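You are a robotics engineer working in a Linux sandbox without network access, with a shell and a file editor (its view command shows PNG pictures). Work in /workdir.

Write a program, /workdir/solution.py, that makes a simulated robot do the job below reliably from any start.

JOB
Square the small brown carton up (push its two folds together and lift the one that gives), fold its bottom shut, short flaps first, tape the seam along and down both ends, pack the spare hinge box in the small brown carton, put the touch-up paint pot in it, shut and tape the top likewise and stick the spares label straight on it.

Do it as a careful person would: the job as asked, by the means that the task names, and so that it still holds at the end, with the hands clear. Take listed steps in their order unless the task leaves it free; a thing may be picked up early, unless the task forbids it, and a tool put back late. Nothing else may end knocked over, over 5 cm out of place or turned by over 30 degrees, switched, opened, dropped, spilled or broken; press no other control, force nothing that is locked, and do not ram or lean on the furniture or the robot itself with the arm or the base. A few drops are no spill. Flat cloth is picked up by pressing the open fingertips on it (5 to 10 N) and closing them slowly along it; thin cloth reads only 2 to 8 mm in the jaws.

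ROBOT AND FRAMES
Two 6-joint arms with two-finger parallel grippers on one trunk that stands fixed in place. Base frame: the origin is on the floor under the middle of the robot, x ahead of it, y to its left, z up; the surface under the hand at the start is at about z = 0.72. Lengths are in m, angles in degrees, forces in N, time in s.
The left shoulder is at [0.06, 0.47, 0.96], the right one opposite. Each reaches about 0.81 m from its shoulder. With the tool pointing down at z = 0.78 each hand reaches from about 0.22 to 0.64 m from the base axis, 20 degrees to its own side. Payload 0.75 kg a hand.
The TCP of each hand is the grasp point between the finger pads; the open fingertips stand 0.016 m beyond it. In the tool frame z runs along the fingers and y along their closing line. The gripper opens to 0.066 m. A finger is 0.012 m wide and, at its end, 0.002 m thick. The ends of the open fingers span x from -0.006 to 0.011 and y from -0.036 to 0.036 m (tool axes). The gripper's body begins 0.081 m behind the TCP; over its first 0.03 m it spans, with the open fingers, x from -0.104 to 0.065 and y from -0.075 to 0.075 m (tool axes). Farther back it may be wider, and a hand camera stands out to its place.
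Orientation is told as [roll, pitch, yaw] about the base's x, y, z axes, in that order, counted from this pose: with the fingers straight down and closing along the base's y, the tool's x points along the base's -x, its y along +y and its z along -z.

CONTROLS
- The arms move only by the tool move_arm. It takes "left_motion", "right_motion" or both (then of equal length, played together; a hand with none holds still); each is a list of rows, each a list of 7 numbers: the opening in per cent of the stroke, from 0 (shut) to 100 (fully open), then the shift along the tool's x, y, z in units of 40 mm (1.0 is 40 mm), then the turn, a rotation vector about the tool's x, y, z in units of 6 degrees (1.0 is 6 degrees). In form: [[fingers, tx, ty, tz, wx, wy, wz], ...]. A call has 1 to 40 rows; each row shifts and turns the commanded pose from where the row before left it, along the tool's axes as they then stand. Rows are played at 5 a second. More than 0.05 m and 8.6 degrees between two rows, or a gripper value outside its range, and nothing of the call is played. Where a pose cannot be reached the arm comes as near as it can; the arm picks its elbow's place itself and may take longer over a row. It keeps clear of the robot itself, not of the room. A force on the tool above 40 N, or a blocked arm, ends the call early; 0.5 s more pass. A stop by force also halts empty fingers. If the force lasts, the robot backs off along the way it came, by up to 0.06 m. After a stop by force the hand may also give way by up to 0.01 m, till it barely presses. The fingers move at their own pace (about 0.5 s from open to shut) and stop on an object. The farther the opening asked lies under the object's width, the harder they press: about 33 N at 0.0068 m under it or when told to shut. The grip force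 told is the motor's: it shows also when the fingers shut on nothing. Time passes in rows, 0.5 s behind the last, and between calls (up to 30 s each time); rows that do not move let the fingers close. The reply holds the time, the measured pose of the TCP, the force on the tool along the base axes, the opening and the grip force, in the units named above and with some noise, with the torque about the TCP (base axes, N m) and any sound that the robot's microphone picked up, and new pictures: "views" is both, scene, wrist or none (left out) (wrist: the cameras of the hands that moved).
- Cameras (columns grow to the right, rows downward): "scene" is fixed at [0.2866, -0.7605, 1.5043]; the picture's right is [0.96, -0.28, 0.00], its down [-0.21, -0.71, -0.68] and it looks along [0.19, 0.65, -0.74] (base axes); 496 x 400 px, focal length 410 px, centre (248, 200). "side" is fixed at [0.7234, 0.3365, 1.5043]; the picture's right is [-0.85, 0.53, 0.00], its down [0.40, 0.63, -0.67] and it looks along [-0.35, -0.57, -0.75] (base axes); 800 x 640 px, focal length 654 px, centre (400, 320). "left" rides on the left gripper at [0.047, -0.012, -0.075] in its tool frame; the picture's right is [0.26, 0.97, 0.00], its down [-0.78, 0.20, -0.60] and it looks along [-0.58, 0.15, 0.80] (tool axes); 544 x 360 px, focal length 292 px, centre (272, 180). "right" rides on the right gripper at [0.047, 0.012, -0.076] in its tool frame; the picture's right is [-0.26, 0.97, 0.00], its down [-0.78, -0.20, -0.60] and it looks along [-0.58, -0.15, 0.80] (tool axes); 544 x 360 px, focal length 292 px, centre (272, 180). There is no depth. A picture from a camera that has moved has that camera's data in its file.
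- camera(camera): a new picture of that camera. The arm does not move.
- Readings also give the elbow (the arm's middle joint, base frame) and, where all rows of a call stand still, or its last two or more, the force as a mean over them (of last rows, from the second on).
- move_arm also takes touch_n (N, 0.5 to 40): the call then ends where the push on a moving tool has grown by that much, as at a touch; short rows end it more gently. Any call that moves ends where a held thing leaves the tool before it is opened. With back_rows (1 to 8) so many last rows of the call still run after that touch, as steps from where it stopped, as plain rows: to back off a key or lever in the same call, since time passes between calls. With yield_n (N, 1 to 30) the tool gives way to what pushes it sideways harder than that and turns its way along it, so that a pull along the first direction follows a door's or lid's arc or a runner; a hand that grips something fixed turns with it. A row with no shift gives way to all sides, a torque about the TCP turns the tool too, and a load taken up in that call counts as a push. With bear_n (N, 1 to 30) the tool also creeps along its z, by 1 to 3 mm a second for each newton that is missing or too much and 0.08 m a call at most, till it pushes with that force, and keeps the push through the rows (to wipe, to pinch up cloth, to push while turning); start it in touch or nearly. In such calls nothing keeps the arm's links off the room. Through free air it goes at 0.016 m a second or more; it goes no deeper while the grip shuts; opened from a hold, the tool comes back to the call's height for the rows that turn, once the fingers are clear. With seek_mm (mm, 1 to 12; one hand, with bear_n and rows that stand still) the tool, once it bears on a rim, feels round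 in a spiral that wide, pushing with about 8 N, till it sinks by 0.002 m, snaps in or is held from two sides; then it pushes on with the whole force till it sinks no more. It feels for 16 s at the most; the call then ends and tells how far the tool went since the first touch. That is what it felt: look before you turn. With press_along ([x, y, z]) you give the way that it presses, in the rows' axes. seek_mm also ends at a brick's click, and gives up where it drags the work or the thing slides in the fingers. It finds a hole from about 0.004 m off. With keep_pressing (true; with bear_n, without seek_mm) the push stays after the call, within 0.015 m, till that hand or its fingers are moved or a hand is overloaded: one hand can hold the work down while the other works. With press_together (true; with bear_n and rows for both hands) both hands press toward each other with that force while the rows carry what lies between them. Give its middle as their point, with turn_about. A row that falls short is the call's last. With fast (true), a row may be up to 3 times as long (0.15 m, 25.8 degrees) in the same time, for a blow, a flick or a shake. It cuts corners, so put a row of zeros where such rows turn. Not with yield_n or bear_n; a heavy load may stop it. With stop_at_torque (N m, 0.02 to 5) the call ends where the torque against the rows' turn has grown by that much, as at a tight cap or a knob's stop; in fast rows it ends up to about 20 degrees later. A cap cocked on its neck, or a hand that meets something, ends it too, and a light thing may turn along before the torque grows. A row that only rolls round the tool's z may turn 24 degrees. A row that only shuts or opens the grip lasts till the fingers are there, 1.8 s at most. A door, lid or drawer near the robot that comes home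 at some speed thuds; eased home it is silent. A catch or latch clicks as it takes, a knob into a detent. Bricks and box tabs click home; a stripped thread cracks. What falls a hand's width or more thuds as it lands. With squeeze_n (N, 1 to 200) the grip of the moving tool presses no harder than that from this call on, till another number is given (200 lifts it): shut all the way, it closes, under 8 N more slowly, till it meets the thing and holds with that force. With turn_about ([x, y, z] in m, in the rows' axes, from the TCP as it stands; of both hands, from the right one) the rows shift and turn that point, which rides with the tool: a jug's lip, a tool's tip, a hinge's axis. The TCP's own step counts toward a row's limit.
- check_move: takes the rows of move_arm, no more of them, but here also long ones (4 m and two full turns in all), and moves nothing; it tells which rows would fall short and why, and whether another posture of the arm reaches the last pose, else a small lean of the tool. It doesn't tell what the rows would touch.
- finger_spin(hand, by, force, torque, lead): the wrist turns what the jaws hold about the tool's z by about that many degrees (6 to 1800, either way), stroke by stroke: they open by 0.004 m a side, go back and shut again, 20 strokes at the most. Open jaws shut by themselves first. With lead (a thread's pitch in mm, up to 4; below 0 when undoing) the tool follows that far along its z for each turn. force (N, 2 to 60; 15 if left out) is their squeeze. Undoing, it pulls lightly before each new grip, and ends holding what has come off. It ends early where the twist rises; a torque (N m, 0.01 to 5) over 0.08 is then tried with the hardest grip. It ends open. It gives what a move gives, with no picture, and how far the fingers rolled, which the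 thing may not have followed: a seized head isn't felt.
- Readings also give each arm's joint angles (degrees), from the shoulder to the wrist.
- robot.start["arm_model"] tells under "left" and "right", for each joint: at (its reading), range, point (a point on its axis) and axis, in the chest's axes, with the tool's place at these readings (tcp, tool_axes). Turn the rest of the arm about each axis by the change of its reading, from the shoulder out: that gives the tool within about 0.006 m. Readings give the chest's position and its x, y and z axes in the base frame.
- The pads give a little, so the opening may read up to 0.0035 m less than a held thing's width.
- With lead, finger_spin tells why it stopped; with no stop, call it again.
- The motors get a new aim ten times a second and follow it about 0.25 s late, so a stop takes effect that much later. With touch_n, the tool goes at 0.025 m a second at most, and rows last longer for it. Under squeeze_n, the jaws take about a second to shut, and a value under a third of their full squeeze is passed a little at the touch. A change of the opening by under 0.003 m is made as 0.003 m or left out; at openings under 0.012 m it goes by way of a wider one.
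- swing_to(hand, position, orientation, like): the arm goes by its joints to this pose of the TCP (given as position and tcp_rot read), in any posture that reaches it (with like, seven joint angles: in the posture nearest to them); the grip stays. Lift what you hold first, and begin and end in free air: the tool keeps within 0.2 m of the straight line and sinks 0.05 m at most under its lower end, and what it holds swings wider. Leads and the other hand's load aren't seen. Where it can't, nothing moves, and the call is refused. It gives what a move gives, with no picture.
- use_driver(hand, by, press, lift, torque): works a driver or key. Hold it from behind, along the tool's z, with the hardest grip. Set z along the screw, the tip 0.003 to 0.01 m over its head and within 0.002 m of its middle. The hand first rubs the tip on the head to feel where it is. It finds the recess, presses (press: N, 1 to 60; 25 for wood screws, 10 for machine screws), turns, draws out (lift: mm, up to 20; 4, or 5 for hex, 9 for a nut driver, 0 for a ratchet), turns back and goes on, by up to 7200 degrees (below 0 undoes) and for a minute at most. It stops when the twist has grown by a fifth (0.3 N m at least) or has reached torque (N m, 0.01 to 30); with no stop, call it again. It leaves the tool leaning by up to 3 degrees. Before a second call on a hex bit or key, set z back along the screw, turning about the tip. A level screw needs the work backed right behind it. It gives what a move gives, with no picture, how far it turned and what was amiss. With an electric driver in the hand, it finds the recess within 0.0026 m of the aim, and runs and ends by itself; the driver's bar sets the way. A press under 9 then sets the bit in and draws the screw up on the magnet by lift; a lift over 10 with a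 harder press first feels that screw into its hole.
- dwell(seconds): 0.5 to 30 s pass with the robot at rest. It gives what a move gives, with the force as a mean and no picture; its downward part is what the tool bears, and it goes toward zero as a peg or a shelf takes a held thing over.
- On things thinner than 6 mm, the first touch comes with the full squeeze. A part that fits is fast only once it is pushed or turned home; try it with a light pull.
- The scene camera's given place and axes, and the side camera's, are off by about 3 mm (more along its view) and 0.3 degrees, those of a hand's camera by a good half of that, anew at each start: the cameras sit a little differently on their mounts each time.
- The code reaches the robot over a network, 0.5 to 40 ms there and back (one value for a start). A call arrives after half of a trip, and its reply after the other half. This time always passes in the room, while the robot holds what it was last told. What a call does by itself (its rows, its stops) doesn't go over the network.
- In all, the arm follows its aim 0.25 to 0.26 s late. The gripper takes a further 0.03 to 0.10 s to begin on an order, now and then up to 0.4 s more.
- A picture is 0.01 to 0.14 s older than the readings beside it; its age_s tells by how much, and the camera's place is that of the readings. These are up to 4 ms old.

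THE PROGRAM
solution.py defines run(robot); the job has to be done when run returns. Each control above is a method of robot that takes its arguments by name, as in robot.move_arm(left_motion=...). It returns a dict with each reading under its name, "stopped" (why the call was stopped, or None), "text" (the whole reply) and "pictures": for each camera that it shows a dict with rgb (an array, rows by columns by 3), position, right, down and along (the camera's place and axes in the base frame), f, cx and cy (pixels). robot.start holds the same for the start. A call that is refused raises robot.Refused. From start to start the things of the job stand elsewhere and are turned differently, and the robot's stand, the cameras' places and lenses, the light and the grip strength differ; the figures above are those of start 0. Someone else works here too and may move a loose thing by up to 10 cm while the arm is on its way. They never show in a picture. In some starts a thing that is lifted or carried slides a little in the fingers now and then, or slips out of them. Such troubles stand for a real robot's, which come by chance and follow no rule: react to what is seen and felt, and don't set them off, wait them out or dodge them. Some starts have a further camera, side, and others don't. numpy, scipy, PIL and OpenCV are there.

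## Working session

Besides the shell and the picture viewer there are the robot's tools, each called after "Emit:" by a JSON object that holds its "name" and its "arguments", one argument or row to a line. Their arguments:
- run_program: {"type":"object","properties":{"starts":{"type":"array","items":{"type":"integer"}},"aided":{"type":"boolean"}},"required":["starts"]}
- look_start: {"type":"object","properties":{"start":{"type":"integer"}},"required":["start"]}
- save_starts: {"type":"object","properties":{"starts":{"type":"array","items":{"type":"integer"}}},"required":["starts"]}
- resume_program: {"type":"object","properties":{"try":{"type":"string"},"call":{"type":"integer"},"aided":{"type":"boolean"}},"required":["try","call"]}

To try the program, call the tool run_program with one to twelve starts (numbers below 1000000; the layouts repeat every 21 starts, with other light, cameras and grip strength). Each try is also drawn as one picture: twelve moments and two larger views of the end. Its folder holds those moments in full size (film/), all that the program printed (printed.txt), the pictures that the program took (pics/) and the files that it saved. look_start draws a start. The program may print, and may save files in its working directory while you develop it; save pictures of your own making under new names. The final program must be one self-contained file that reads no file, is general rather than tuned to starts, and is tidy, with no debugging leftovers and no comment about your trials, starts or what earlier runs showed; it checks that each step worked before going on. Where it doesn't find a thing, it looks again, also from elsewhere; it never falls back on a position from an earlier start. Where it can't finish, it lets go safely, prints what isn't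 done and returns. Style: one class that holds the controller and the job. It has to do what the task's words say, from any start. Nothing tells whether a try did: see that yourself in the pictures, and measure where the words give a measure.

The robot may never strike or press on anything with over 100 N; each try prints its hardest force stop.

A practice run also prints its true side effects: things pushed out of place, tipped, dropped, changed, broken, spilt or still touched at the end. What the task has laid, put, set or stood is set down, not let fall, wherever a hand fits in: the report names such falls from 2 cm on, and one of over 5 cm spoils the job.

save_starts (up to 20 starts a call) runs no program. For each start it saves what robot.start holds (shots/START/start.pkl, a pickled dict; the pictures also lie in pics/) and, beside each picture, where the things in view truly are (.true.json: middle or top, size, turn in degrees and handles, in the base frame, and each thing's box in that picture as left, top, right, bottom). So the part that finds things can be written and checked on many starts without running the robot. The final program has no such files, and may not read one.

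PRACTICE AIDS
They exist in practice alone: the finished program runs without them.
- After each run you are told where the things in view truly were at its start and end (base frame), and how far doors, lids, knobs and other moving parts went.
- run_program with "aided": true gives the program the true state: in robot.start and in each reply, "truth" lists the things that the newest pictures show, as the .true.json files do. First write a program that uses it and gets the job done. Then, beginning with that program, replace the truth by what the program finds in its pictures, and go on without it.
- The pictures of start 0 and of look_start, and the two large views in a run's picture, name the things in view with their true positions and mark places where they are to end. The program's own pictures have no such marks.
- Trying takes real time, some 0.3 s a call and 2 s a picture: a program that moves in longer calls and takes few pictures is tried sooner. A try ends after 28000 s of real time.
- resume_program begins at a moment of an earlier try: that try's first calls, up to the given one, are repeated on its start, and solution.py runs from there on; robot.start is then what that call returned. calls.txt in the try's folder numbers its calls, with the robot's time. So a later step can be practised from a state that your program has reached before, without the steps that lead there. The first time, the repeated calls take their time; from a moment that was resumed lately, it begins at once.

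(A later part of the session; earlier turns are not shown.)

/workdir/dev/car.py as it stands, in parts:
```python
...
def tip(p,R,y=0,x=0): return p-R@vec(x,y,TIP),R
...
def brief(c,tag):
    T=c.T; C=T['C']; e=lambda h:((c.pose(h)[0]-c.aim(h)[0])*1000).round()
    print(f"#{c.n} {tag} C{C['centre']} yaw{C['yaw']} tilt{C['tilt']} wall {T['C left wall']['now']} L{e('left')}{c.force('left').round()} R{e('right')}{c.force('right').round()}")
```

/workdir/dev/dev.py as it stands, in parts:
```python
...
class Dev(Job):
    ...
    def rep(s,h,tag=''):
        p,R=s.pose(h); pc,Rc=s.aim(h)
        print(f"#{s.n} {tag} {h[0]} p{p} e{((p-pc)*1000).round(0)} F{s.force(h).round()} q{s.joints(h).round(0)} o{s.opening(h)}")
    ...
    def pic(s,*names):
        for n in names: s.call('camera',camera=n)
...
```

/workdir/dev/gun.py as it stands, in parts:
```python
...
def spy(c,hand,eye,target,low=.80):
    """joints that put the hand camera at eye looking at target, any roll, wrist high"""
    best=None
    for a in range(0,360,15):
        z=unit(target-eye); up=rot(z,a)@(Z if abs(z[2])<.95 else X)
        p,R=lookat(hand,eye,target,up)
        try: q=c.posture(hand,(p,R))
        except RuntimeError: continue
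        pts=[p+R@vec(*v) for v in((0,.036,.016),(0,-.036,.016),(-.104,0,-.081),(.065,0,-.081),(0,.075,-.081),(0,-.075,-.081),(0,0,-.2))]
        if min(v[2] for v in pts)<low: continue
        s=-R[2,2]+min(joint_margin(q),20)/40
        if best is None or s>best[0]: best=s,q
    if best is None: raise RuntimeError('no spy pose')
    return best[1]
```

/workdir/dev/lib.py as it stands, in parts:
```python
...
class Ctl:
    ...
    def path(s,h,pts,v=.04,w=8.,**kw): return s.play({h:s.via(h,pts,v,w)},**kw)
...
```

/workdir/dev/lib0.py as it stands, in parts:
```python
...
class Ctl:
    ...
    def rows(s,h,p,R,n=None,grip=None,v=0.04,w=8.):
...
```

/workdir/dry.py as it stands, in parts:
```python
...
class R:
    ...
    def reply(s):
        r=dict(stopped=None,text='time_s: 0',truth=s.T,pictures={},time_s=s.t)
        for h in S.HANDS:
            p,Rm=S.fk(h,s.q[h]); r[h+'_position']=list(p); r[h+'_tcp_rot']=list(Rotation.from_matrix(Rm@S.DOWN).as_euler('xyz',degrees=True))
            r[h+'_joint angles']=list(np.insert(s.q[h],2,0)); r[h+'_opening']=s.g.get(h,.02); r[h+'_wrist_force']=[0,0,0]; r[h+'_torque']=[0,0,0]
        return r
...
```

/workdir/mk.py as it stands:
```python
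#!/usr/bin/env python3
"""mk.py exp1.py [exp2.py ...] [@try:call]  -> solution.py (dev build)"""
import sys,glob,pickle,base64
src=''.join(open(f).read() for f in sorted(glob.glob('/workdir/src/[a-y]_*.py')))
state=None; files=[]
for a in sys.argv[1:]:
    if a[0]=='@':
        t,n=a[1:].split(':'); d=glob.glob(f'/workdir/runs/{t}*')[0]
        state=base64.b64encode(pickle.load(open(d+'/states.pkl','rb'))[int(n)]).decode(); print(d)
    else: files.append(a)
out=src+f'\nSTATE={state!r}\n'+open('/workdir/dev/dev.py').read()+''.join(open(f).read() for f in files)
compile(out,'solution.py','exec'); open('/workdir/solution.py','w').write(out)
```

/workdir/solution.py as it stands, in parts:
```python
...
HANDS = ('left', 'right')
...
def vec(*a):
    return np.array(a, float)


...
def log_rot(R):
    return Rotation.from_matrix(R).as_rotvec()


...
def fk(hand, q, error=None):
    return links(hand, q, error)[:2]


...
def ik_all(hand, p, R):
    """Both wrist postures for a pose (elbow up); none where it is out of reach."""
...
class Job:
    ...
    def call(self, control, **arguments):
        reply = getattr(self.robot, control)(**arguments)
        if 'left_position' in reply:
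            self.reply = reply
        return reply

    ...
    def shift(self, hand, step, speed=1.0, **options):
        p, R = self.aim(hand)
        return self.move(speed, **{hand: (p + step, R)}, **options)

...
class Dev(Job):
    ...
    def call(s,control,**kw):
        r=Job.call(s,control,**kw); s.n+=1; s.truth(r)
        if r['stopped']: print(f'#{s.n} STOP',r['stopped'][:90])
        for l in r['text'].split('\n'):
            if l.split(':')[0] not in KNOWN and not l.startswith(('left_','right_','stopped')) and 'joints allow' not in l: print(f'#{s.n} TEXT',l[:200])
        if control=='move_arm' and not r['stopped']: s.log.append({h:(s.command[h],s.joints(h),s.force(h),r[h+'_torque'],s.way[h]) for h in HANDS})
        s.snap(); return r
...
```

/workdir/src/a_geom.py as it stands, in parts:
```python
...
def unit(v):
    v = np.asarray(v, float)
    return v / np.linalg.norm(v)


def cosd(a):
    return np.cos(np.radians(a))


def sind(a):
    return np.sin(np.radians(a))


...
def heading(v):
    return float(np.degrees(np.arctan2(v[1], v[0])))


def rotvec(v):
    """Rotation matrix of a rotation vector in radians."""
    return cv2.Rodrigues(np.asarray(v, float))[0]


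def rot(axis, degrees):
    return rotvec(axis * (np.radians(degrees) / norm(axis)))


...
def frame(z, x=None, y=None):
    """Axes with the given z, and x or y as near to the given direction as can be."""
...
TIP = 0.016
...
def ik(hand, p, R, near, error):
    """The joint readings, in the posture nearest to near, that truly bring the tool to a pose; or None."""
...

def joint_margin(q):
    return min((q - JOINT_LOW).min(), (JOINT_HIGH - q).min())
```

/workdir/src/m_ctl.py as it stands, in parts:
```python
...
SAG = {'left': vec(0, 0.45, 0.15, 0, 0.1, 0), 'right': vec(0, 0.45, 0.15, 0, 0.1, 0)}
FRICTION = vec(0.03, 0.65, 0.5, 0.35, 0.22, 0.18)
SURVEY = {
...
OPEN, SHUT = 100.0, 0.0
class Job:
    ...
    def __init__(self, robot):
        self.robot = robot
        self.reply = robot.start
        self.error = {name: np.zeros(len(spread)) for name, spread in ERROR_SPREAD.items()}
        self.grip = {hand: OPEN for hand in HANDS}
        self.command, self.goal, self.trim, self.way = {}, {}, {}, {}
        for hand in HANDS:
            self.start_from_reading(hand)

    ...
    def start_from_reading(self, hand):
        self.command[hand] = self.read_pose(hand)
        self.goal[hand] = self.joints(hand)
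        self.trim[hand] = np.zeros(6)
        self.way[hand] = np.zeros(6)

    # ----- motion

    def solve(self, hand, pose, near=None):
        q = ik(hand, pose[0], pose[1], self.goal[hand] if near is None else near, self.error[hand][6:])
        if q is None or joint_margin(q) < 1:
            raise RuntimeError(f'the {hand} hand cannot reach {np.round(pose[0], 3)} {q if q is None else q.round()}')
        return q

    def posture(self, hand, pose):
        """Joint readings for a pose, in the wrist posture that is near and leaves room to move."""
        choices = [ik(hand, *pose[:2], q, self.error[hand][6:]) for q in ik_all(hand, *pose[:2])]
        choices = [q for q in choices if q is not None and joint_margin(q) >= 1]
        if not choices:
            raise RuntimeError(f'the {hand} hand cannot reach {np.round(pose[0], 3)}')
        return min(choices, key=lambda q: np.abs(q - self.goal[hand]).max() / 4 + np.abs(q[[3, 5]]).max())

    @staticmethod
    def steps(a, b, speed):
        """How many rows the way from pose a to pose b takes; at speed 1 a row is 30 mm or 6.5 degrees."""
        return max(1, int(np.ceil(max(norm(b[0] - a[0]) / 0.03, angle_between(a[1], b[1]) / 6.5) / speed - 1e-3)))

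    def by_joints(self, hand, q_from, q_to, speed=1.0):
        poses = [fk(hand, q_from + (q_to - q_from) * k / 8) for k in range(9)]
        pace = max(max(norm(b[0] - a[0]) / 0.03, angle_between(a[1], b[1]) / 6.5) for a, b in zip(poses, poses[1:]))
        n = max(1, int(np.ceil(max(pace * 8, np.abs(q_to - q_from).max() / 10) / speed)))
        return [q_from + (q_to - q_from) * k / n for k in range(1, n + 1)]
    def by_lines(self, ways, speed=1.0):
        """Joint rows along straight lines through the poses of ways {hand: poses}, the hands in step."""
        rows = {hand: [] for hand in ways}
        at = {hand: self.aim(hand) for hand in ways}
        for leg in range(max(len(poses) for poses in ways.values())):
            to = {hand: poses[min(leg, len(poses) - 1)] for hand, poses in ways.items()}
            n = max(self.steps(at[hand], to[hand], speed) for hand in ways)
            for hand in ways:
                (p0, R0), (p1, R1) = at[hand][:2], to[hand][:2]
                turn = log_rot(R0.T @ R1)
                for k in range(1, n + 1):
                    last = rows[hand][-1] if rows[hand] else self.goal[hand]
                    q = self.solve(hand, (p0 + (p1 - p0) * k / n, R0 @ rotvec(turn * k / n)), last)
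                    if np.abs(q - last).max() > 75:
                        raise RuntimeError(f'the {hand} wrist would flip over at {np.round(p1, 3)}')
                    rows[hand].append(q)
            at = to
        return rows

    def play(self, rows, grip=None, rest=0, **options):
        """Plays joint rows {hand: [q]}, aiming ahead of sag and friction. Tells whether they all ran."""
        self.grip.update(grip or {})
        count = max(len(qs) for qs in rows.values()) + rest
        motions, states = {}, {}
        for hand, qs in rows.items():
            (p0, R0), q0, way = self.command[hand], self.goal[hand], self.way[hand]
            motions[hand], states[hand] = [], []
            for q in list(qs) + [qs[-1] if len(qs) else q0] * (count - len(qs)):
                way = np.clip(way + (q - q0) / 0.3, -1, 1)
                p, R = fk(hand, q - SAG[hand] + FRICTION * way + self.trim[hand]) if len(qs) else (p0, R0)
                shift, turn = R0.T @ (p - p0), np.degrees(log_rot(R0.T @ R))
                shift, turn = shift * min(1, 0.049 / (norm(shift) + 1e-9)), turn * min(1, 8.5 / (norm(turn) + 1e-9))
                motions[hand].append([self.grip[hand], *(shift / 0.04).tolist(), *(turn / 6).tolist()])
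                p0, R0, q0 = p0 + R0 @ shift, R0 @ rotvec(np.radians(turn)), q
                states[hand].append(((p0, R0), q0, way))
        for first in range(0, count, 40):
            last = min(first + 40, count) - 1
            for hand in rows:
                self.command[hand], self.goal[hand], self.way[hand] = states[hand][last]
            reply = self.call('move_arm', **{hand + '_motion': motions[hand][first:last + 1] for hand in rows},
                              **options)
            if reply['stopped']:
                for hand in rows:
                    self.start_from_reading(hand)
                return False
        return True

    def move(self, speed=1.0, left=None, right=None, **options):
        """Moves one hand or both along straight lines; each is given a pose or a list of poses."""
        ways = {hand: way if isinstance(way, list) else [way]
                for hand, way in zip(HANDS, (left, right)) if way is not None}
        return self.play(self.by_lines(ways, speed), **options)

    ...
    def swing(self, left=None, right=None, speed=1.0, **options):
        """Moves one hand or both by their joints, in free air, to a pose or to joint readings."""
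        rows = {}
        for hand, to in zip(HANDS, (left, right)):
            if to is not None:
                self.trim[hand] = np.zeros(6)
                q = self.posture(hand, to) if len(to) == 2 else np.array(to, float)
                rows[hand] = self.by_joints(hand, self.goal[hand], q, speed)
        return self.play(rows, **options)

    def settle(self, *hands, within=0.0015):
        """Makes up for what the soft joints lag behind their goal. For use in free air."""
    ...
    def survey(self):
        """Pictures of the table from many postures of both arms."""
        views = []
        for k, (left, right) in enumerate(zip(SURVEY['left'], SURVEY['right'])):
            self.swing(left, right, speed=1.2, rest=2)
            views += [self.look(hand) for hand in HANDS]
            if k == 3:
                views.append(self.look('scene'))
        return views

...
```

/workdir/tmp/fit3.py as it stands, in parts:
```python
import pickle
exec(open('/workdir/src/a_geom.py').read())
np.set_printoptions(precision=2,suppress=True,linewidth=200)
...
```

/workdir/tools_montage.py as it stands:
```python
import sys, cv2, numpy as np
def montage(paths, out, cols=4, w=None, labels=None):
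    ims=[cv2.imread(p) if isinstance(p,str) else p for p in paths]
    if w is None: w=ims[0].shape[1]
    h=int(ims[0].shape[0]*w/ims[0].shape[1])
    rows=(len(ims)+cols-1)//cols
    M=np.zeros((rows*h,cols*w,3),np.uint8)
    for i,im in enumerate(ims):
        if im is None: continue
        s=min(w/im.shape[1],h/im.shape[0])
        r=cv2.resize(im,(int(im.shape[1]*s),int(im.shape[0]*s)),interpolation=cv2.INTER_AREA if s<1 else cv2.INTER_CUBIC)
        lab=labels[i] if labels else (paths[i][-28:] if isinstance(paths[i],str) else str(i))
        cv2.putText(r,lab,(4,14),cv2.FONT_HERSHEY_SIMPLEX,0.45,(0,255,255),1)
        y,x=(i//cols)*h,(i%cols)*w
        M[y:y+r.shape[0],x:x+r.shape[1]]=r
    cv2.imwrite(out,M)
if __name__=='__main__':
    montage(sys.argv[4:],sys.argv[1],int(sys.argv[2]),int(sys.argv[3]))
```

Emit:
{"name": "resume_program", "arguments": {
  "try": "009_start10",
  "call": 26,
  "aided": true
}}

```text
start 10: the program ran to its end; ended at 103 s after 42 calls; force stops 1, the hardest at 40 N; side effects: spares carton back is still touched; picture: runs/018_start10/film.png
truly, at the start (base frame, m): small brown carton middle [0.42, -0.015, 0.722], turned -85.0 degrees; spare hinge box middle [0.453, -0.429, 0.741], turned -104.0 degrees; small brown carton inside top [0.375, -0.019, 0.808], turned -85.0 degrees; touch-up paint pot middle [0.56, -0.414, 0.748], turned -125.0 degrees; spares label middle [0.587, 0.168, 0.795], turned -119.0 degrees; small brown carton back wall middle [0.436, -0.184, 0.732], turned to 178.0 degrees (shut 90.0, open 0.0); small brown carton back top flap middle [0.529, -0.175, 0.732], turned to 0.0 degrees (shut 90.0, open 0.0); small brown carton back bottom flap middle [0.342, -0.192, 0.732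], turned to 0.0 degrees (shut 90.0, open 0.0); small brown carton left bottom flap middle [0.327, 0.012, 0.729], turned to 0.0 degrees (shut 90.0, open 0.0); small brown carton front bottom flap middle [0.326, -0.023, 0.722], turned to 0.0 degrees (shut 90.0, open 0.0); small brown carton left wall middle [0.416, 0.02, 0.729], turned to 2.0 degrees (shut 90.0, open 0.0); red tape gun middle [0.434, -0.557, 0.749], turned -1.0 degrees; small brown carton left top flap middle [0.506, 0.029, 0.729], turned to 0.0 degrees (shut 90.0, open 0.0); carton leaflet middle [0.799, -0.185, 0.853], turned -92.0 degrees; small brown carton front top flap middle [0.513, -0.006, 0.722], turned to 0.0 degrees (shut 90.0, open 0.0)
truly, at the end (base frame, m): small brown carton middle [0.432, -0.011, 0.722], turned -73.0 degrees; spare hinge box middle [0.453, -0.429, 0.741], turned -104.0 degrees; touch-up paint pot middle [0.56, -0.414, 0.748], turned -125.0 degrees; spares label middle [0.587, 0.168, 0.795], turned -119.0 degrees; small brown carton right wall middle [0.464, -0.12, 0.809], turned to 95.3 degrees (shut 90.0, open 0.0); small brown carton right bottom flap middle [0.378, -0.145, 0.808], turned to 1.0 degrees (shut 90.0, open 0.0); small brown carton back wall middle [0.426, 0.004, 0.895], turned to 84.7 degrees (shut 90.0, open 0.0); small brown carton right top flap middle [0.55, -0.094, 0.81], turned to 0.2 degrees (shut 90.0, open 0.0); small brown carton back bottom flap middle [0.336, -0.023, 0.894], turned to 1.0 degrees (shut 90.0, open 0.0); small brown carton back top flap middle [0.516, 0.031, 0.896], turned to 0.0 degrees (shut 90.0, open 0.0); small brown carton front bottom flap middle [0.342, -0.037, 0.722], turned to 0.8 degrees (shut 90.0, open 0.0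); small brown carton front top flap middle [0.522, 0.016, 0.723], turned to 0.5 degrees (shut 90.0, open 0.0); small brown carton left wall middle [0.395, 0.114, 0.809], turned to 95.3 degrees (shut 90.0, open 0.0); small brown carton left bottom flap middle [0.308, 0.088, 0.808], turned to 0.0 degrees (shut 90.0, open 0.0); small brown carton left top flap middle [0.481, 0.139, 0.809], turned to 0.0 degrees (shut 90.0, open 0.0); label feeder middle [0.61, 0.155, 0.757], turned -119.0 degrees
truly, parts that move: small brown carton back wall turns from 90 (shut) to 0 (open) degrees: 178 at the start, 45 to 178 on the way, 84.7 at the end; small brown carton back top flap turns from 90 (shut) to 0 (open) degrees: 0 at the start, 0 to 0 on the way, 0 at the end; small brown carton back bottom flap turns from 90 (shut) to 0 (open) degrees: 0 at the start, 0 to 3.3 on the way, 1 at the end; small brown carton left bottom flap turns from 90 (shut) to 0 (open) degrees: 0 at the start, 0 to 0 on the way, 0 at the end; small brown carton front bottom flap turns from 90 (shut) to 0 (open) degrees: 0 at the start, 0 to 4 on the way, 0.8 at the end; small brown carton left wall turns from 90 (shut) to 0 (open) degrees: 2 at the start, 2 to 135 on the way, 95.3 at the end; small brown carton left top flap turns from 90 (shut) to 0 (open) degrees: 0 at the start, 0 to 0 on the way, 0 at the end; small brown carton front top flap turns from 90 (shut) to 0 (open) degrees: 0 at the start, 0 to 1 on the way, 0.5 at the end
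#45 back C[0.412, -0.011, 0.723] yaw-69.0 tilt1 wall 13.9 L[1. 0. 2.][-4.  6.  9.] R[1. 2. 2.][ 2. -0.  4.]
#46 open C[0.412, -0.011, 0.724] yaw-69.0 tilt1 wall 15.1 L[1. 0. 2.][-4.  6.  8.] R[-1.  3.  3.][-2. -1.  2.]
#47 15 C[0.418, -0.007, 0.723] yaw-70.0 tilt0 wall 18.0 L[-0. -0. -0.][ 2.  0. -6.] R[ 0. -4. -1.][ 6. -0. -5.]
#48 30 C[0.419, -0.007, 0.723] yaw-70.0 tilt1 wall 33.1 L[ 0. -0.  1.][ 1. -1. -6.] R[ 4. -6. -1.][ 1. -2. -5.]
#49 60 C[0.423, -0.006, 0.725] yaw-70.0 tilt1 wall 57.8 L[3. 1. 1.][ 3.  0. -7.] R[  7. -10.   0.][ 0. -4. -3.]
#50 80 C[0.423, -0.005, 0.724] yaw-67.0 tilt1 wall 80.4 L[-1.  1. -0.][0. 2. 2.] R[ 6. -7.  1.][ 3. -2.  4.]
#51 90 C[0.427, -0.001, 0.723] yaw-67.0 tilt1 wall 88.2 L[ 1.  5. -2.][2. 1. 0.] R[ 9. -8.  6.][-6. -7.  6.]
#53 press C[0.431, 0.002, 0.723] yaw-65.0 tilt1 wall 89.8 L[ 2.  6. -2.][ 2.  3. -1.] R[ 5. -3. 12.][ -9. -10.  12.]
#55 left away C[0.432, 0.003, 0.722] yaw-65.0 tilt0 wall 89.3 L[-1. -0.  4.][ 0. -1. -4.] R[ 5. -2. 12.][-6. -5. 11.]
#56 120 C[0.437, 0.011, 0.722] yaw-67.0 tilt0 wall 119.7 L[-0.  0.  5.][ 2. -2. -5.] R[-7.  8. 10.][-9. -5.  6.]
#57   back 105 C[0.437, 0.011, 0.722] yaw-67.0 tilt0 wall 103.7 L[-0.  0.  6.][ 1. -2. -3.] R[1. 3. 7.][9. 6. 3.]
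#58   back 90 C[0.437, 0.011, 0.724] yaw-67.0 tilt2 wall 89.3 L[-1.  0.  6.][ 1. -2. -2.] R[ 4. -1.  7.][9. 4. 0.]
#59 135 C[0.449, 0.001, 0.722] yaw-62.0 tilt0 wall 135.0 L[-0.  0.  6.][ 2. -1. -3.] R[ 3. -2. 10.][-11. -14.   8.]
#60   back 120 C[0.447, -0.004, 0.722] yaw-62.0 tilt1 wall 125.1 L[-0.  0.  6.][ 2. -1. -3.] R[ 1. -1. -1.][11. 10. -2.]
#61   back 105 C[0.447, -0.005, 0.723] yaw-63.0 tilt1 wall 112.2 L[-0.  0.  7.][ 2. -1. -2.] R[ 2.  1. -0.][10.  7. -1.]
#62   back 90 C[0.446, -0.005, 0.725] yaw-63.0 tilt4 wall 99.6 L[-0. -0.  7.][ 2. -1. -2.] R[2. 2. 5.][8. 6. 0.]
#63 STOP stopped in row 16 (right hand): the force on the tool passed its limit at 40 N (the readin
#63 150 C[0.425, 0.02, 0.722] yaw-74.0 tilt0 wall 135.0 L[-0. -0.  8.][-2.  1. -1.] R[-0.  0. -0.][6. 8. 4.]
#64   back 135 C[0.432, -0.006, 0.722] yaw-74.0 tilt0 wall 135.0 L[-0. -0.  8.][-1.  1. -1.] R[0. 6. 6.][12. 12.  0.]
#65   back 120 C[0.433, -0.011, 0.722] yaw-73.0 tilt0 wall 122.3 L[-0.  0.  8.][-1.  2. -1.] R[1. 2. 3.][11. 10. -0.]
#66   back 105 C[0.433, -0.011, 0.722] yaw-73.0 tilt0 wall 108.9 L[-0.  0.  8.][-1.  1. -0.] R[2. 2. 3.][10.  8. -3.]
#67   back 90 C[0.432, -0.011, 0.722] yaw-73.0 tilt1 wall 95.3 L[-0.  0.  8.][-1.  1. -1.] R[2. 1. 6.][ 9.  5. -1.]
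```

```bash
cd /workdir && head -11 runs/018_start10/printed.txt; python3 tools_montage.py tmp/m.png 2 640 $(ls runs/018_start10/pics/*_side.png | tail -2)
```

```text
#33 touch C[0.42, -0.006, 0.722] yaw-85.0 tilt0 wall 2.0 L[2. 0. 3.][-5.  6.  3.] R[ 3. -1.  3.][-7. -4.  4.]
#34 moved C[0.401, -0.022, 0.722] yaw-79.0 tilt0 wall 2.0 L[6. 4. 2.][ 8. -6. -2.] R[3. 2. 3.][ 6.  2. -6.]
#37 planted C[0.397, -0.022, 0.722] yaw-78.0 tilt0 wall 2.0 L[-1. -1.  3.][-3.  3.  4.] R[2. 1. 3.][ 5.  2. -6.]
#38 lift C[0.408, -0.012, 0.729] yaw-71.0 tilt2 wall 2.0 L[1. 0. 2.][-4.  6.  8.] R[  6. -14.  -1.][ 1. -4.  0.]
#39 0.008 C[0.408, -0.012, 0.73] yaw-71.0 tilt3 wall 2.0 L[1. 0. 2.][-4.  6.  8.] R[  8. -21.  -1.][ 1. -8. -6.]
#40 0.016 C[0.409, -0.012, 0.731] yaw-70.0 tilt3 wall 2.0 L[1. 0. 2.][-4.  7. 10.] R[ 12. -28.  -1.][  2. -10.  -6.]
#41 0.024 C[0.409, -0.012, 0.732] yaw-70.0 tilt4 wall 2.0 L[1. 0. 2.][-4.  6.  9.] R[ 16. -35.  -1.][  2. -12.  -5.]
#42 0.032 C[0.41, -0.011, 0.734] yaw-70.0 tilt4 wall 2.0 L[1. 0. 2.][-6.  8. 10.] R[ 19. -42.  -1.][  3. -15.  -5.]
#43 0.04 C[0.41, -0.011, 0.723] yaw-69.0 tilt1 wall 16.2 L[1. 0. 2.][-5.  8.  9.] R[ 21. -46.   1.][  3. -15.  -3.]
#44 70 C[0.421, -0.009, 0.724] yaw-64.0 tilt1 wall 68.0 L[1. 0. 2.][-4.  6.  6.] R[ 13. -17.  10.][ -5. -10.   8.]
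#45 back C[0.412, -0.011, 0.723] yaw-69.0 tilt1 wall 13.9 L[1. 0. 2.][-4.  6.  9.] R[1. 2. 2.][ 2. -0.  4.]
```

View /workdir/tmp/m.png

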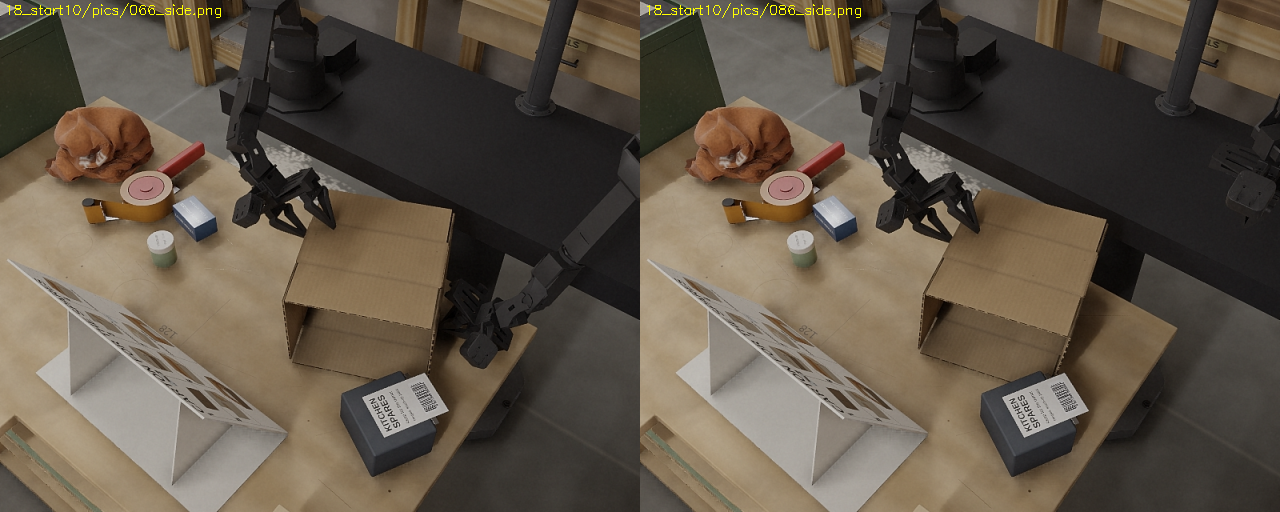

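```bash
cd /workdir && cat > tmp/fitk.py <<'EOF'
import sys,pickle; sys.path.insert(0,'/workdir')
from solution import *
L=sum([pickle.load(open(f,'rb')) for f in sys.argv[1:]],[])
def jac(h,q):
    p,R=fk(h,q); J=[]
    for e in np.eye(6):
        p1,R1=fk(h,q+e*.01); J.append(np.r_[p1-p,log_rot(R1@R.T)]/np.radians(.01))
    return np.array(J).T
for h in HANDS:
    A=[];B=[]
    for l in L:
        cmd,q,F,T,way=l[h]; qc=min(ik_all(h,*cmd),key=lambda c:np.abs(c-q).sum())
        A.append(q-qc); B.append(jac(h,q).T@np.r_[F,T])
    A=np.array(A);B=np.array(B)
    for j in range(6):
        k=np.polyfit(A[:,j],B[:,j],1); print(h,j,'Nm/deg',k.round(3),'res',np.std(B[:,j]-np.polyval(k,A[:,j])).round(3),'range',A[:,j].min().round(1),A[:,j].max().round(1))
EOF
python3 tmp/fitk.py runs/018_start10/log.pkl
cat > dev/e11.py <<'EOF'
def experiment(c):
    c.shift('right',vec(0,-.02,.02),.2); brief(c,'rel')
    c.shift('right',vec(0,-.04,.04),.3); brief(c,'rel')
    c.call('dwell',seconds=1); brief(c,'1s')
    c.call('dwell',seconds=20); brief(c,'20s'); c.state()
EOF
./mk.py dev/gun.py dev/car.py dev/e11.py @018:67
```

```text
left 0 Nm/deg [ 0.904 -0.103] res 0.45 range -0.7 0.2
left 1 Nm/deg [ 2.067 -0.071] res 0.846 range -0.7 1.2
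left 2 Nm/deg [2.343 0.378] res 0.778 range -1.1 0.7
left 3 Nm/deg [ 0.001 -0.037] res 0.146 range -1.4 1.1
left 4 Nm/deg [ 0.954 -0.191] res 0.707 range -0.4 0.7
left 5 Nm/deg [-0.02  -0.012] res 0.038 range -0.9 1.5
right 0 Nm/deg [ 1.024 -0.281] res 0.735 range -6.1 1.0
right 1 Nm/deg [ 1.744 -0.92 ] res 1.288 range -1.5 1.3
right 2 Nm/deg [ 3.374 -0.52 ] res 0.969 range -1.1 0.9
right 3 Nm/deg [ 0.932 -0.066] res 0.529 range -1.7 0.9
right 4 Nm/deg [ 1.08  -0.354] res 1.481 range -0.5 0.6
right 5 Nm/deg [ 0.007 -0.031] res 0.056 range -1.5 0.6
/workdir/runs/018_start10
```

Emit:
{"name": "resume_program", "arguments": {
  "try": "018_start10",
  "call": 67,
  "aided": true
}}

```text
start 10: the program ran to its end; ended at 128 s after 4 calls; force stops 1, the hardest at 40 N; side effects: none; picture: runs/019_start10/film.png
truly, at the start (base frame, m): small brown carton middle [0.42, -0.015, 0.722], turned -85.0 degrees; spare hinge box middle [0.453, -0.429, 0.741], turned -104.0 degrees; small brown carton inside top [0.375, -0.019, 0.808], turned -85.0 degrees; touch-up paint pot middle [0.56, -0.414, 0.748], turned -125.0 degrees; spares label middle [0.587, 0.168, 0.795], turned -119.0 degrees; small brown carton back wall middle [0.436, -0.184, 0.732], turned to 178.0 degrees (shut 90.0, open 0.0); small brown carton back top flap middle [0.529, -0.175, 0.732], turned to 0.0 degrees (shut 90.0, open 0.0); small brown carton back bottom flap middle [0.342, -0.192, 0.732], turned to 0.0 degrees (shut 90.0, open 0.0); small brown carton left bottom flap middle [0.327, 0.012, 0.729], turned to 0.0 degrees (shut 90.0, open 0.0); small brown carton front bottom flap middle [0.326, -0.023, 0.722], turned to 0.0 degrees (shut 90.0, open 0.0);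 small brown carton left wall middle [0.416, 0.02, 0.729], turned to 2.0 degrees (shut 90.0, open 0.0); red tape gun middle [0.434, -0.557, 0.749], turned -1.0 degrees; small brown carton left top flap middle [0.506, 0.029, 0.729], turned to 0.0 degrees (shut 90.0, open 0.0); carton leaflet middle [0.799, -0.185, 0.853], turned -92.0 degrees; small brown carton front top flap middle [0.513, -0.006, 0.722], turned to 0.0 degrees (shut 90.0, open 0.0)
truly, at the end (base frame, m): small brown carton middle [0.432, -0.011, 0.722], turned -73.0 degrees; spare hinge box middle [0.453, -0.429, 0.741], turned -104.0 degrees; small brown carton inside top [0.39, -0.023, 0.808], turned -73.0 degrees; touch-up paint pot middle [0.56, -0.414, 0.748], turned -125.0 degrees; spares label middle [0.587, 0.168, 0.795], turned -119.0 degrees; small brown carton right bottom flap middle [0.382, -0.155, 0.808], turned to 1.0 degrees (shut 90.0, open 0.0); small brown carton right wall middle [0.468, -0.131, 0.809], turned to 87.7 degrees (shut 90.0, open 0.0); small brown carton back wall middle [0.434, -0.017, 0.895], turned to 92.3 degrees (shut 90.0, open 0.0); small brown carton back bottom flap middle [0.344, -0.044, 0.895], turned to 1.0 degrees (shut 90.0, open 0.0); small brown carton right top flap middle [0.554, -0.105, 0.808], turned to 0.2 degrees (shut 90.0, open 0.0); small brown carton back top flap middle [0.524, 0.01, 0.895], turned to 0.0 degrees (shut 90.0, open 0.0); small brown carton front bottom flap middle [0.343, -0.037, 0.722], turned to 0.8 degrees (shut 90.0, open 0.0); small brown carton front top flap middle [0.522, 0.016, 0.722], turned to 0.5 degrees (shut 90.0, open 0.0); small brown carton left bottom flap middle [0.313, 0.078, 0.809], turned to 0.0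 degrees (shut 90.0, open 0.0); small brown carton left wall middle [0.399, 0.103, 0.809], turned to 87.7 degrees (shut 90.0, open 0.0); small brown carton left top flap middle [0.485, 0.129, 0.809], turned to 0.0 degrees (shut 90.0, open 0.0)
truly, parts that move: small brown carton back wall turns from 90 (shut) to 0 (open) degrees: 178 at the start, 45 to 178 on the way, 92.3 at the end; small brown carton back top flap turns from 90 (shut) to 0 (open) degrees: 0 at the start, 0 to 0 on the way, 0 at the end; small brown carton back bottom flap turns from 90 (shut) to 0 (open) degrees: 0 at the start, 0 to 3.3 on the way, 1 at the end; small brown carton left bottom flap turns from 90 (shut) to 0 (open) degrees: 0 at the start, 0 to 0 on the way, 0 at the end; small brown carton front bottom flap turns from 90 (shut) to 0 (open) degrees: 0 at the start, 0 to 4 on the way, 0.8 at the end; small brown carton left wall turns from 90 (shut) to 0 (open) degrees: 2 at the start, 2 to 135 on the way, 87.7 at the end; small brown carton left top flap turns from 90 (shut) to 0 (open) degrees: 0 at the start, 0 to 0 on the way, 0 at the end; small brown carton front top flap turns from 90 (shut) to 0 (open) degrees: 0 at the start, 0 to 1 on the way, 0.5 at the end
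#68 rel C[0.432, -0.011, 0.722] yaw-73.0 tilt0 wall 88.0 L[-0. -0.  8.][-1.  1. -1.] R[-1.  1.  2.][10.  5. -4.]
#69 rel C[0.432, -0.011, 0.722] yaw-73.0 tilt0 wall 87.7 L[-0. -0.  8.][-1.  0. -1.] R[ 0. -1.  2.][10.  4. -3.]
#70 1s C[0.432, -0.011, 0.722] yaw-73.0 tilt0 wall 87.7 L[-0. -0.  8.][-1.  0. -1.] R[-0. -1.  2.][ 9.  4. -3.]
#71 20s C[0.432, -0.011, 0.722] yaw-73.0 tilt0 wall 87.7 L[ 0. -0.  8.][0. 1. 0.] R[-2. -2.  4.][ 4.  2. -2.]
#71  C[0.432, -0.011, 0.722] yaw -73.0 tilt 0 wall 88 botLRFB 0 1 1 1 top 0 0 0 0
```

```bash
cd /workdir
python3 - <<'EOF'
s=open('src/a_geom.py').read()
s=s.replace('''def joint_margin(q):''','''def joint_torques(hand, q, force, point):
    """The torques with which the joints exert a force at a point given in the tool's axes."""
    def place(angles):
        p, R = fk(hand, angles)
        return p + R @ point
    here = place(q)
    return np.array([(place(q + e * 0.01) - here) @ force for e in np.eye(6)]) / np.radians(0.01)


def joint_margin(q):''')
open('src/a_geom.py','w').write(s)
s=open('src/m_ctl.py').read()
s=s.replace('''FRICTION = vec(''','''STIFFNESS = vec(1.0, 3.2, 3.2, 1.0, 1.0, 1.0)
FRICTION = vec(''')
s=s.replace('''self.command, self.goal, self.trim, self.way = {}, {}, {}, {}
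''','''self.command, self.goal, self.trim, self.way, self.press = {}, {}, {}, {}, {}
        self.load = {hand: (0.0, np.zeros(3)) for hand in HANDS}
''')
s=s.replace('''        self.way[hand] = np.zeros(6)

''','''        self.way[hand] = np.zeros(6)
        self.press[hand] = np.zeros(3)

''',1)
a=s.index("    def posture("); b=s.index("    @staticmethod\n    def steps")
s=s[:a]+'''    def room(self, hand, q, poses):
        """How freely, in degrees, the joints go from q through these poses; below 0 where they cannot."""
        at, room = fk(hand, q, self.error[hand][6:]), joint_margin(q)
        for pose in poses:
            for between in self.line(at, pose, self.steps(at, pose, 1.0)):
                new = ik(hand, *between, q, self.error[hand][6:])
                if new is None:
                    return -99
                room, q = min(room, joint_margin(new), 60 - np.abs(new - q).max()), new
            at = pose
        return room

    def posture(self, hand, poses):
        """Joint readings for the first pose, in a wrist posture that lasts through the others."""
        choices = [ik(hand, *poses[0], q, self.error[hand][6:]) for q in ik_all(hand, *poses[0])]
        choices = [(self.room(hand, q, poses[1:]), q) for q in choices if q is not None]
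        if not choices or max(room for room, q in choices) < 1:
            raise RuntimeError(f'the {hand} hand cannot reach {np.round(poses[0][0], 3)} {[(round(r), q.round()) for r, q in choices]}')
        return max(choices, key=lambda c: min(c[0], 15) - np.abs(c[1] - self.goal[hand]).max() / 30)[1]

    @staticmethod
    def line(a, b, n):
        turn = log_rot(a[1].T @ b[1])
        return [(a[0] + (b[0] - a[0]) * k / n, a[1] @ rotvec(turn * k / n)) for k in range(1, n + 1)]

'''+s[b:]
a=s.index("                (p0, R0), (p1, R1) = at[hand][:2]"); b=s.index("                    if np.abs(q - last).max() > 75")
s=s[:a]+'''                for pose in self.line(at[hand], to[hand], n):
                    last = rows[hand][-1] if rows[hand] else self.goal[hand]
                    q = self.solve(hand, pose, last)
'''+s[b:]
s=s.replace("np.round(p1, 3)","np.round(pose[0], 3)")
s=s.replace('''    def play(self, rows, grip=None, rest=0, **options):
        """Plays joint rows {hand: [q]}, aiming ahead of sag and friction. Tells whether they all ran."""
        self.grip.update(grip or {})
''','''    def lead(self, hand, q, press):
        """How far the soft joints must be aimed ahead to bear their load and to press (N, tool axes)."""
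        weight, centre = self.load[hand]
        torques = np.zeros(6)
        if weight:
            torques += joint_torques(hand, q, Z * weight, centre)
        if press.any():
            torques += joint_torques(hand, q, fk(hand, q)[1] @ press, Z * TIP)
        return torques / STIFFNESS - SAG[hand] + self.trim[hand]

    def play(self, rows, grip=None, press=None, rest=0, **options):
        """Plays joint rows {hand: [q]}, aiming ahead of sag and friction. Tells whether they all ran.

        press {hand: force in the tool's axes} is reached over the first rows and lasts till it is changed.
        """
        self.grip.update(grip or {})
        before = dict(self.press)
        self.press.update(press or {})
''')
s=s.replace('''            for q in list(qs) + [qs[-1] if len(qs) else q0] * (count - len(qs)):
                way = np.clip(way + (q - q0) / 0.3, -1, 1)
                p, R = fk(hand, q - SAG[hand] + FRICTION * way + self.trim[hand]) if len(qs) else (p0, R0)
''','''            for k, q in enumerate(list(qs) + [qs[-1] if len(qs) else q0] * (count - len(qs))):
                way = np.clip(way + (q - q0) / 0.3, -1, 1)
                force = before[hand] + (self.press[hand] - before[hand]) * min(1, (k + 1) / min(count, 4))
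                p, R = fk(hand, q + self.lead(hand, q, force) + FRICTION * way) if len(qs) else (p0, R0)
''')
s=s.replace('''            if reply['stopped']:
                for hand in rows:''','''            if reply['stopped'] or 'out of reach' in reply['text']:
                for hand in rows:''')
s=s.replace('''in free air, to a pose or to joint readings."""''','''in free air: to joint readings, to a pose,
        or to the first of a list of poses that are to follow."""''')
s=s.replace('''                q = self.posture(hand, to) if len(to) == 2 else np.array(to, float)
''','''                q = to if isinstance(to, np.ndarray) else self.posture(hand, to if isinstance(to, list) else [to])
''')
s=s.replace("self.swing(left, right, speed=1.2, rest=2)","self.swing(vec(*left), vec(*right), speed=1.2, rest=2)")
open('src/m_ctl.py','w').write(s)
s=open('dev/gun.py').read()
s=s.replace("c.posture(hand,(p,R))","c.posture(hand,[(p,R)])")
open('dev/gun.py','w').write(s)
EOF
cat >> dev/car.py <<'EOF'
def cpose(c):
    """true middle of the tube and axes: ex (toward left wall), ey (front->back), ez (bottom->top)"""
    g=lambda k:vec(*c.T['C '+k]['centre'])
    l,r=g('left wall'),g('right wall'); m=(l+r)/2
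    ex=unit(l-r); ez=-vec(*c.T['C back wall']['axis']); ez=unit(ez-ex*(ez@ex)); ey=unit(g('back wall')-m); ey=unit(ey-ex*(ey@ex)-ez*(ey@ez))
    return m,ex,ey,ez
def pinch_poses(m,a,hw,l,lam,xs=(1,1)):
    out={}
    for h,s,f in zip(HANDS,(1,-1),xs):
        R=frame(-s*a*cosd(lam)+l*sind(lam),x=l*f); out[h]=tip(m+s*a*hw,R,x=.005*f)
    return out
def carried(P,m,m2,Rot): return {h:(m2+Rot@(p-m),Rot@R) for h,(p,R) in P.items()}
def hold(c,P,a,F): c.move(left=P['left'],right=P['right'],press={h:P[h][1].T@(-s*a*F) for h,s in zip(HANDS,(1,-1))},rest=3)
EOF
cat > dev/e12.py <<'EOF'
def experiment(c):
    m,ex,ey,ez=cpose(c); print(m,ex,ey,ez)
    g=m+ey*.04
    P=pinch_poses(g,ex,.1235,ez,25); A=pinch_poses(g,ex,.15,ez,25)
    up=lambda P,d:{h:(p+Z*d,R) for h,(p,R) in P.items()}
    yaw=heading(ex)-90; end=vec(.38,-.06,.72+.136)
    W=[up(P,.05)]
    for k in range(1,7):
        f=k/6; W.append(carried(P,m,m+(end-m)*f*vec(1,1,0)+Z*(.05+.03*min(1,2*f)),rot(Z,-yaw*f)@rot(ex,90*f)))
    E=carried(P,m,end,rot(Z,-yaw)@rot(ex,90))
    c.swing(**{h:[up(A,.12)[h],A[h],P[h]]+[w[h] for w in W]+[E[h]] for h in HANDS},grip={'left':OPEN,'right':OPEN})
    c.move(**A); c.settle(*HANDS); c.move(.3,**P); brief(c,'touch')
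    hold(c,P,ex,7); brief(c,'held'); c.pic('side')
    c.move(.4,**W[0]); brief(c,'lift')
    c.move(.6,**{h:[w[h] for w in W[1:]] for h in HANDS}); brief(c,'rolled'); print(*cpose(c))
    c.move(.3,**up(E,.005)); brief(c,'near'); c.move(.2,**up(E,-.002)); brief(c,'down');c.pic('side')
    hold(c,up(E,-.002),Y,0); c.move(.4,left=(E['left'][0]+Y*.03,E['left'][1]),right=(E['right'][0]-Y*.03,E['right'][1])); c.state(); print(*cpose(c))
    for h in HANDS: c.rep(h)
EOF
./mk.py dev/gun.py dev/car.py dev/e12.py @019:71; V=1 ./dry.py | tail -2
```

```text
/workdir/runs/019_start10
#86  l p[0.416 0.108 0.872] e[-4.  2.  5.] F[0. 0. 0.] q[ 27.  31. 109. -87. -55.  48.] o0.02
#86  r p[ 0.415 -0.227  0.871] e[-5. -1.  4.] F[0. 0. 0.] q[  8.  27. 118. -94. -65.  43.] o0.02
```

Emit:
{"name": "resume_program", "arguments": {
  "try": "019_start10",
  "call": 71,
  "aided": true
}}

```text
start 10: the program ran to its end; ended at 153 s after 15 calls; force stops 0; side effects: none; picture: runs/020_start10/film.png
truly, at the start (base frame, m): small brown carton middle [0.42, -0.015, 0.722], turned -85.0 degrees; spare hinge box middle [0.453, -0.429, 0.741], turned -104.0 degrees; small brown carton inside top [0.375, -0.019, 0.808], turned -85.0 degrees; touch-up paint pot middle [0.56, -0.414, 0.748], turned -125.0 degrees; spares label middle [0.587, 0.168, 0.795], turned -119.0 degrees; small brown carton back wall middle [0.436, -0.184, 0.732], turned to 178.0 degrees (shut 90.0, open 0.0); small brown carton back top flap middle [0.529, -0.175, 0.732], turned to 0.0 degrees (shut 90.0, open 0.0); small brown carton back bottom flap middle [0.342, -0.192, 0.732], turned to 0.0 degrees (shut 90.0, open 0.0); small brown carton left bottom flap middle [0.327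, 0.012, 0.729], turned to 0.0 degrees (shut 90.0, open 0.0); small brown carton front bottom flap middle [0.326, -0.023, 0.722], turned to 0.0 degrees (shut 90.0, open 0.0); small brown carton left wall middle [0.416, 0.02, 0.729], turned to 2.0 degrees (shut 90.0, open 0.0); red tape gun middle [0.434, -0.557, 0.749], turned -1.0 degrees; small brown carton left top flap middle [0.506, 0.029, 0.729], turned to 0.0 degrees (shut 90.0, open 0.0); carton leaflet middle [0.799, -0.185, 0.853], turned -92.0 degrees; small brown carton front top flap middle [0.513, -0.006, 0.722], turned to 0.0 degrees (shut 90.0, open 0.0)
truly, at the end (base frame, m): small brown carton middle [0.336, 0.056, 0.722], turned -80.0 degrees; spare hinge box middle [0.453, -0.429, 0.741], turned -104.0 degrees; small brown carton inside top [0.292, 0.048, 0.808], turned -80.0 degrees; touch-up paint pot middle [0.56, -0.414, 0.748], turned -125.0 degrees; spares label middle [0.587, 0.168, 0.795], turned -119.0 degrees; small brown carton left top flap middle [0.413, 0.135, 0.787], turned to -0.0 degrees (shut 90.0, open 0.0); small brown carton left wall middle [0.325, 0.118, 0.787], turned to 47.1 degrees (shut 90.0, open 0.0); small brown carton right wall middle [0.369, -0.12, 0.785], turned to 47.1 degrees (shut 90.0, open 0.0); small brown carton front top flap middle [0.428, 0.073, 0.722], turned to 0.7 degrees (shut 90.0, open 0.0); small brown carton right top flap middle [0.457, -0.104, 0.785], turned to 0.1 degrees (shut 90.0, open 0.0); small brown carton back top flap middle [0.449, -0.041, 0.85], turned to 0.7 degrees (shut 90.0, open 0.0); small brown carton back wall middle [0.357, -0.058, 0.85], turned to 132.9 degrees (shut 90.0, open 0.0); small brown carton right bottom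 flap middle [0.28, -0.136, 0.785], turned to 0.9 degrees (shut 90.0, open 0.0); small brown carton left bottom flap middle [0.236, 0.102, 0.787], turned to 0.0 degrees (shut 90.0, open 0.0); small brown carton back bottom flap middle [0.265, -0.075, 0.849], turned to 1.0 degrees (shut 90.0, open 0.0); label feeder middle [0.61, 0.155, 0.757], turned -119.0 degrees
truly, parts that move: small brown carton back wall turns from 90 (shut) to 0 (open) degrees: 178 at the start, 84.7 to 178 on the way, 132.9 at the end; small brown carton back top flap turns from 90 (shut) to 0 (open) degrees: 0 at the start, 0 to 0.7 on the way, 0.7 at the end; small brown carton back bottom flap turns from 90 (shut) to 0 (open) degrees: 0 at the start, 0 to 1 on the way, 1 at the end; small brown carton left bottom flap turns from 90 (shut) to 0 (open) degrees: 0 at the start, 0 to 0 on the way, 0 at the end; small brown carton front bottom flap turns from 90 (shut) to 0 (open) degrees: 0 at the start, 0 to 0.8 on the way, 0.7 at the end; small brown carton left wall turns from 90 (shut) to 0 (open) degrees: 2 at the start, 2 to 95.3 on the way, 47.1 at the end; small brown carton left top flap turns from 90 (shut) to 0 (open) degrees: 0 at the start, 0 to 0 on the way, -0 at the end; small brown carton front top flap turns from 90 (shut) to 0 (open) degrees: 0 at the start, 0 to 0.7 on the way, 0.7 at the end
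[ 0.433 -0.014  0.809] [-0.283  0.959  0.   ] [0. 0. 1.] [0.959 0.283 0.   ]
#77 touch C[0.436, -0.016, 0.722] yaw-73.0 tilt0 wall 89.9 L[4. 2. 5.][-4.  5.  6.] R[ 3. -6.  0.][ 7. -0. -8.]
#78 held C[0.437, -0.016, 0.722] yaw-73.0 tilt0 wall 89.9 L[4. 1. 5.][-6. 14.  2.] R[ 4. -6. -0.][ 4. -9. -6.]
#80 lift C[0.433, -0.015, 0.769] yaw-73.0 tilt1 wall 89.3 L[2. 3. 1.][  1.   4. -10.] R[ 1. -5. -2.][10. -7. -8.]
#81 rolled C[0.338, 0.046, 0.722] yaw-80.0 tilt0 wall 66.9 L[-18. -15.   5.][-7.  3.  3.] R[-10.  14.   4.][-3. -0.  3.]
[0.344 0.014 0.802] [-0.176  0.984  0.008] [ 0.001 -0.008  1.   ] [ 0.984  0.176 -0.   ]
#82 near C[0.337, 0.047, 0.722] yaw-80.0 tilt0 wall 53.2 L[-16. -16.   7.][-6.  4.  3.] R[-9. 13.  5.][ 2. -1.  3.]
#83 down C[0.336, 0.055, 0.722] yaw-80.0 tilt0 wall 49.6 L[-16. -16.   7.][-5.  3.  3.] R[-9. 12.  4.][-3. -2.  5.]
#86  C[0.336, 0.056, 0.722] yaw -80.0 tilt 0 wall 47 botLRFB 0 1 1 1 top 0 0 1 1
[ 0.347 -0.001  0.786] [-0.182  0.983  0.008] [ 0.001 -0.008  1.   ] [0.983 0.182 0.   ]
#86  l p[0.418 0.108 0.866] e[-2.  3. -1.] F[ 7. -4. -7.] q[ 26.  32. 108. -87. -55.  48.] o0.0655
#86  r p[ 0.419 -0.228  0.865] e[-1. -2. -3.] F[ 7.  2. -6.] q[  8.  28. 118. -93. -65.  43.] o0.066
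```

```bash
cd /workdir && python3 - <<'EOF'
s=open('dev/e12.py').read()
a=s.index("    c.move(.6,**{h:[w[h]"); 
s=s[:a]+'''    for w in W[1:]:
        c.move(.4,**w); brief(c,'roll'); c.pic('side')
        if c.T['C']['centre'][2]<.73: break
'''
open('dev/e13.py','w').write(s)
EOF
./mk.py dev/gun.py dev/car.py dev/e13.py @019:71; python3 tools_montage.py tmp/m.png 3 500 runs/020_start10/pics/*_side.png runs/020_start10/film/09* runs/020_start10/film/10*; ls runs/020_start10/pics/*_side.png
```

```text
/workdir/runs/019_start10
runs/020_start10/pics/101_side.png
runs/020_start10/pics/108_side.png
```

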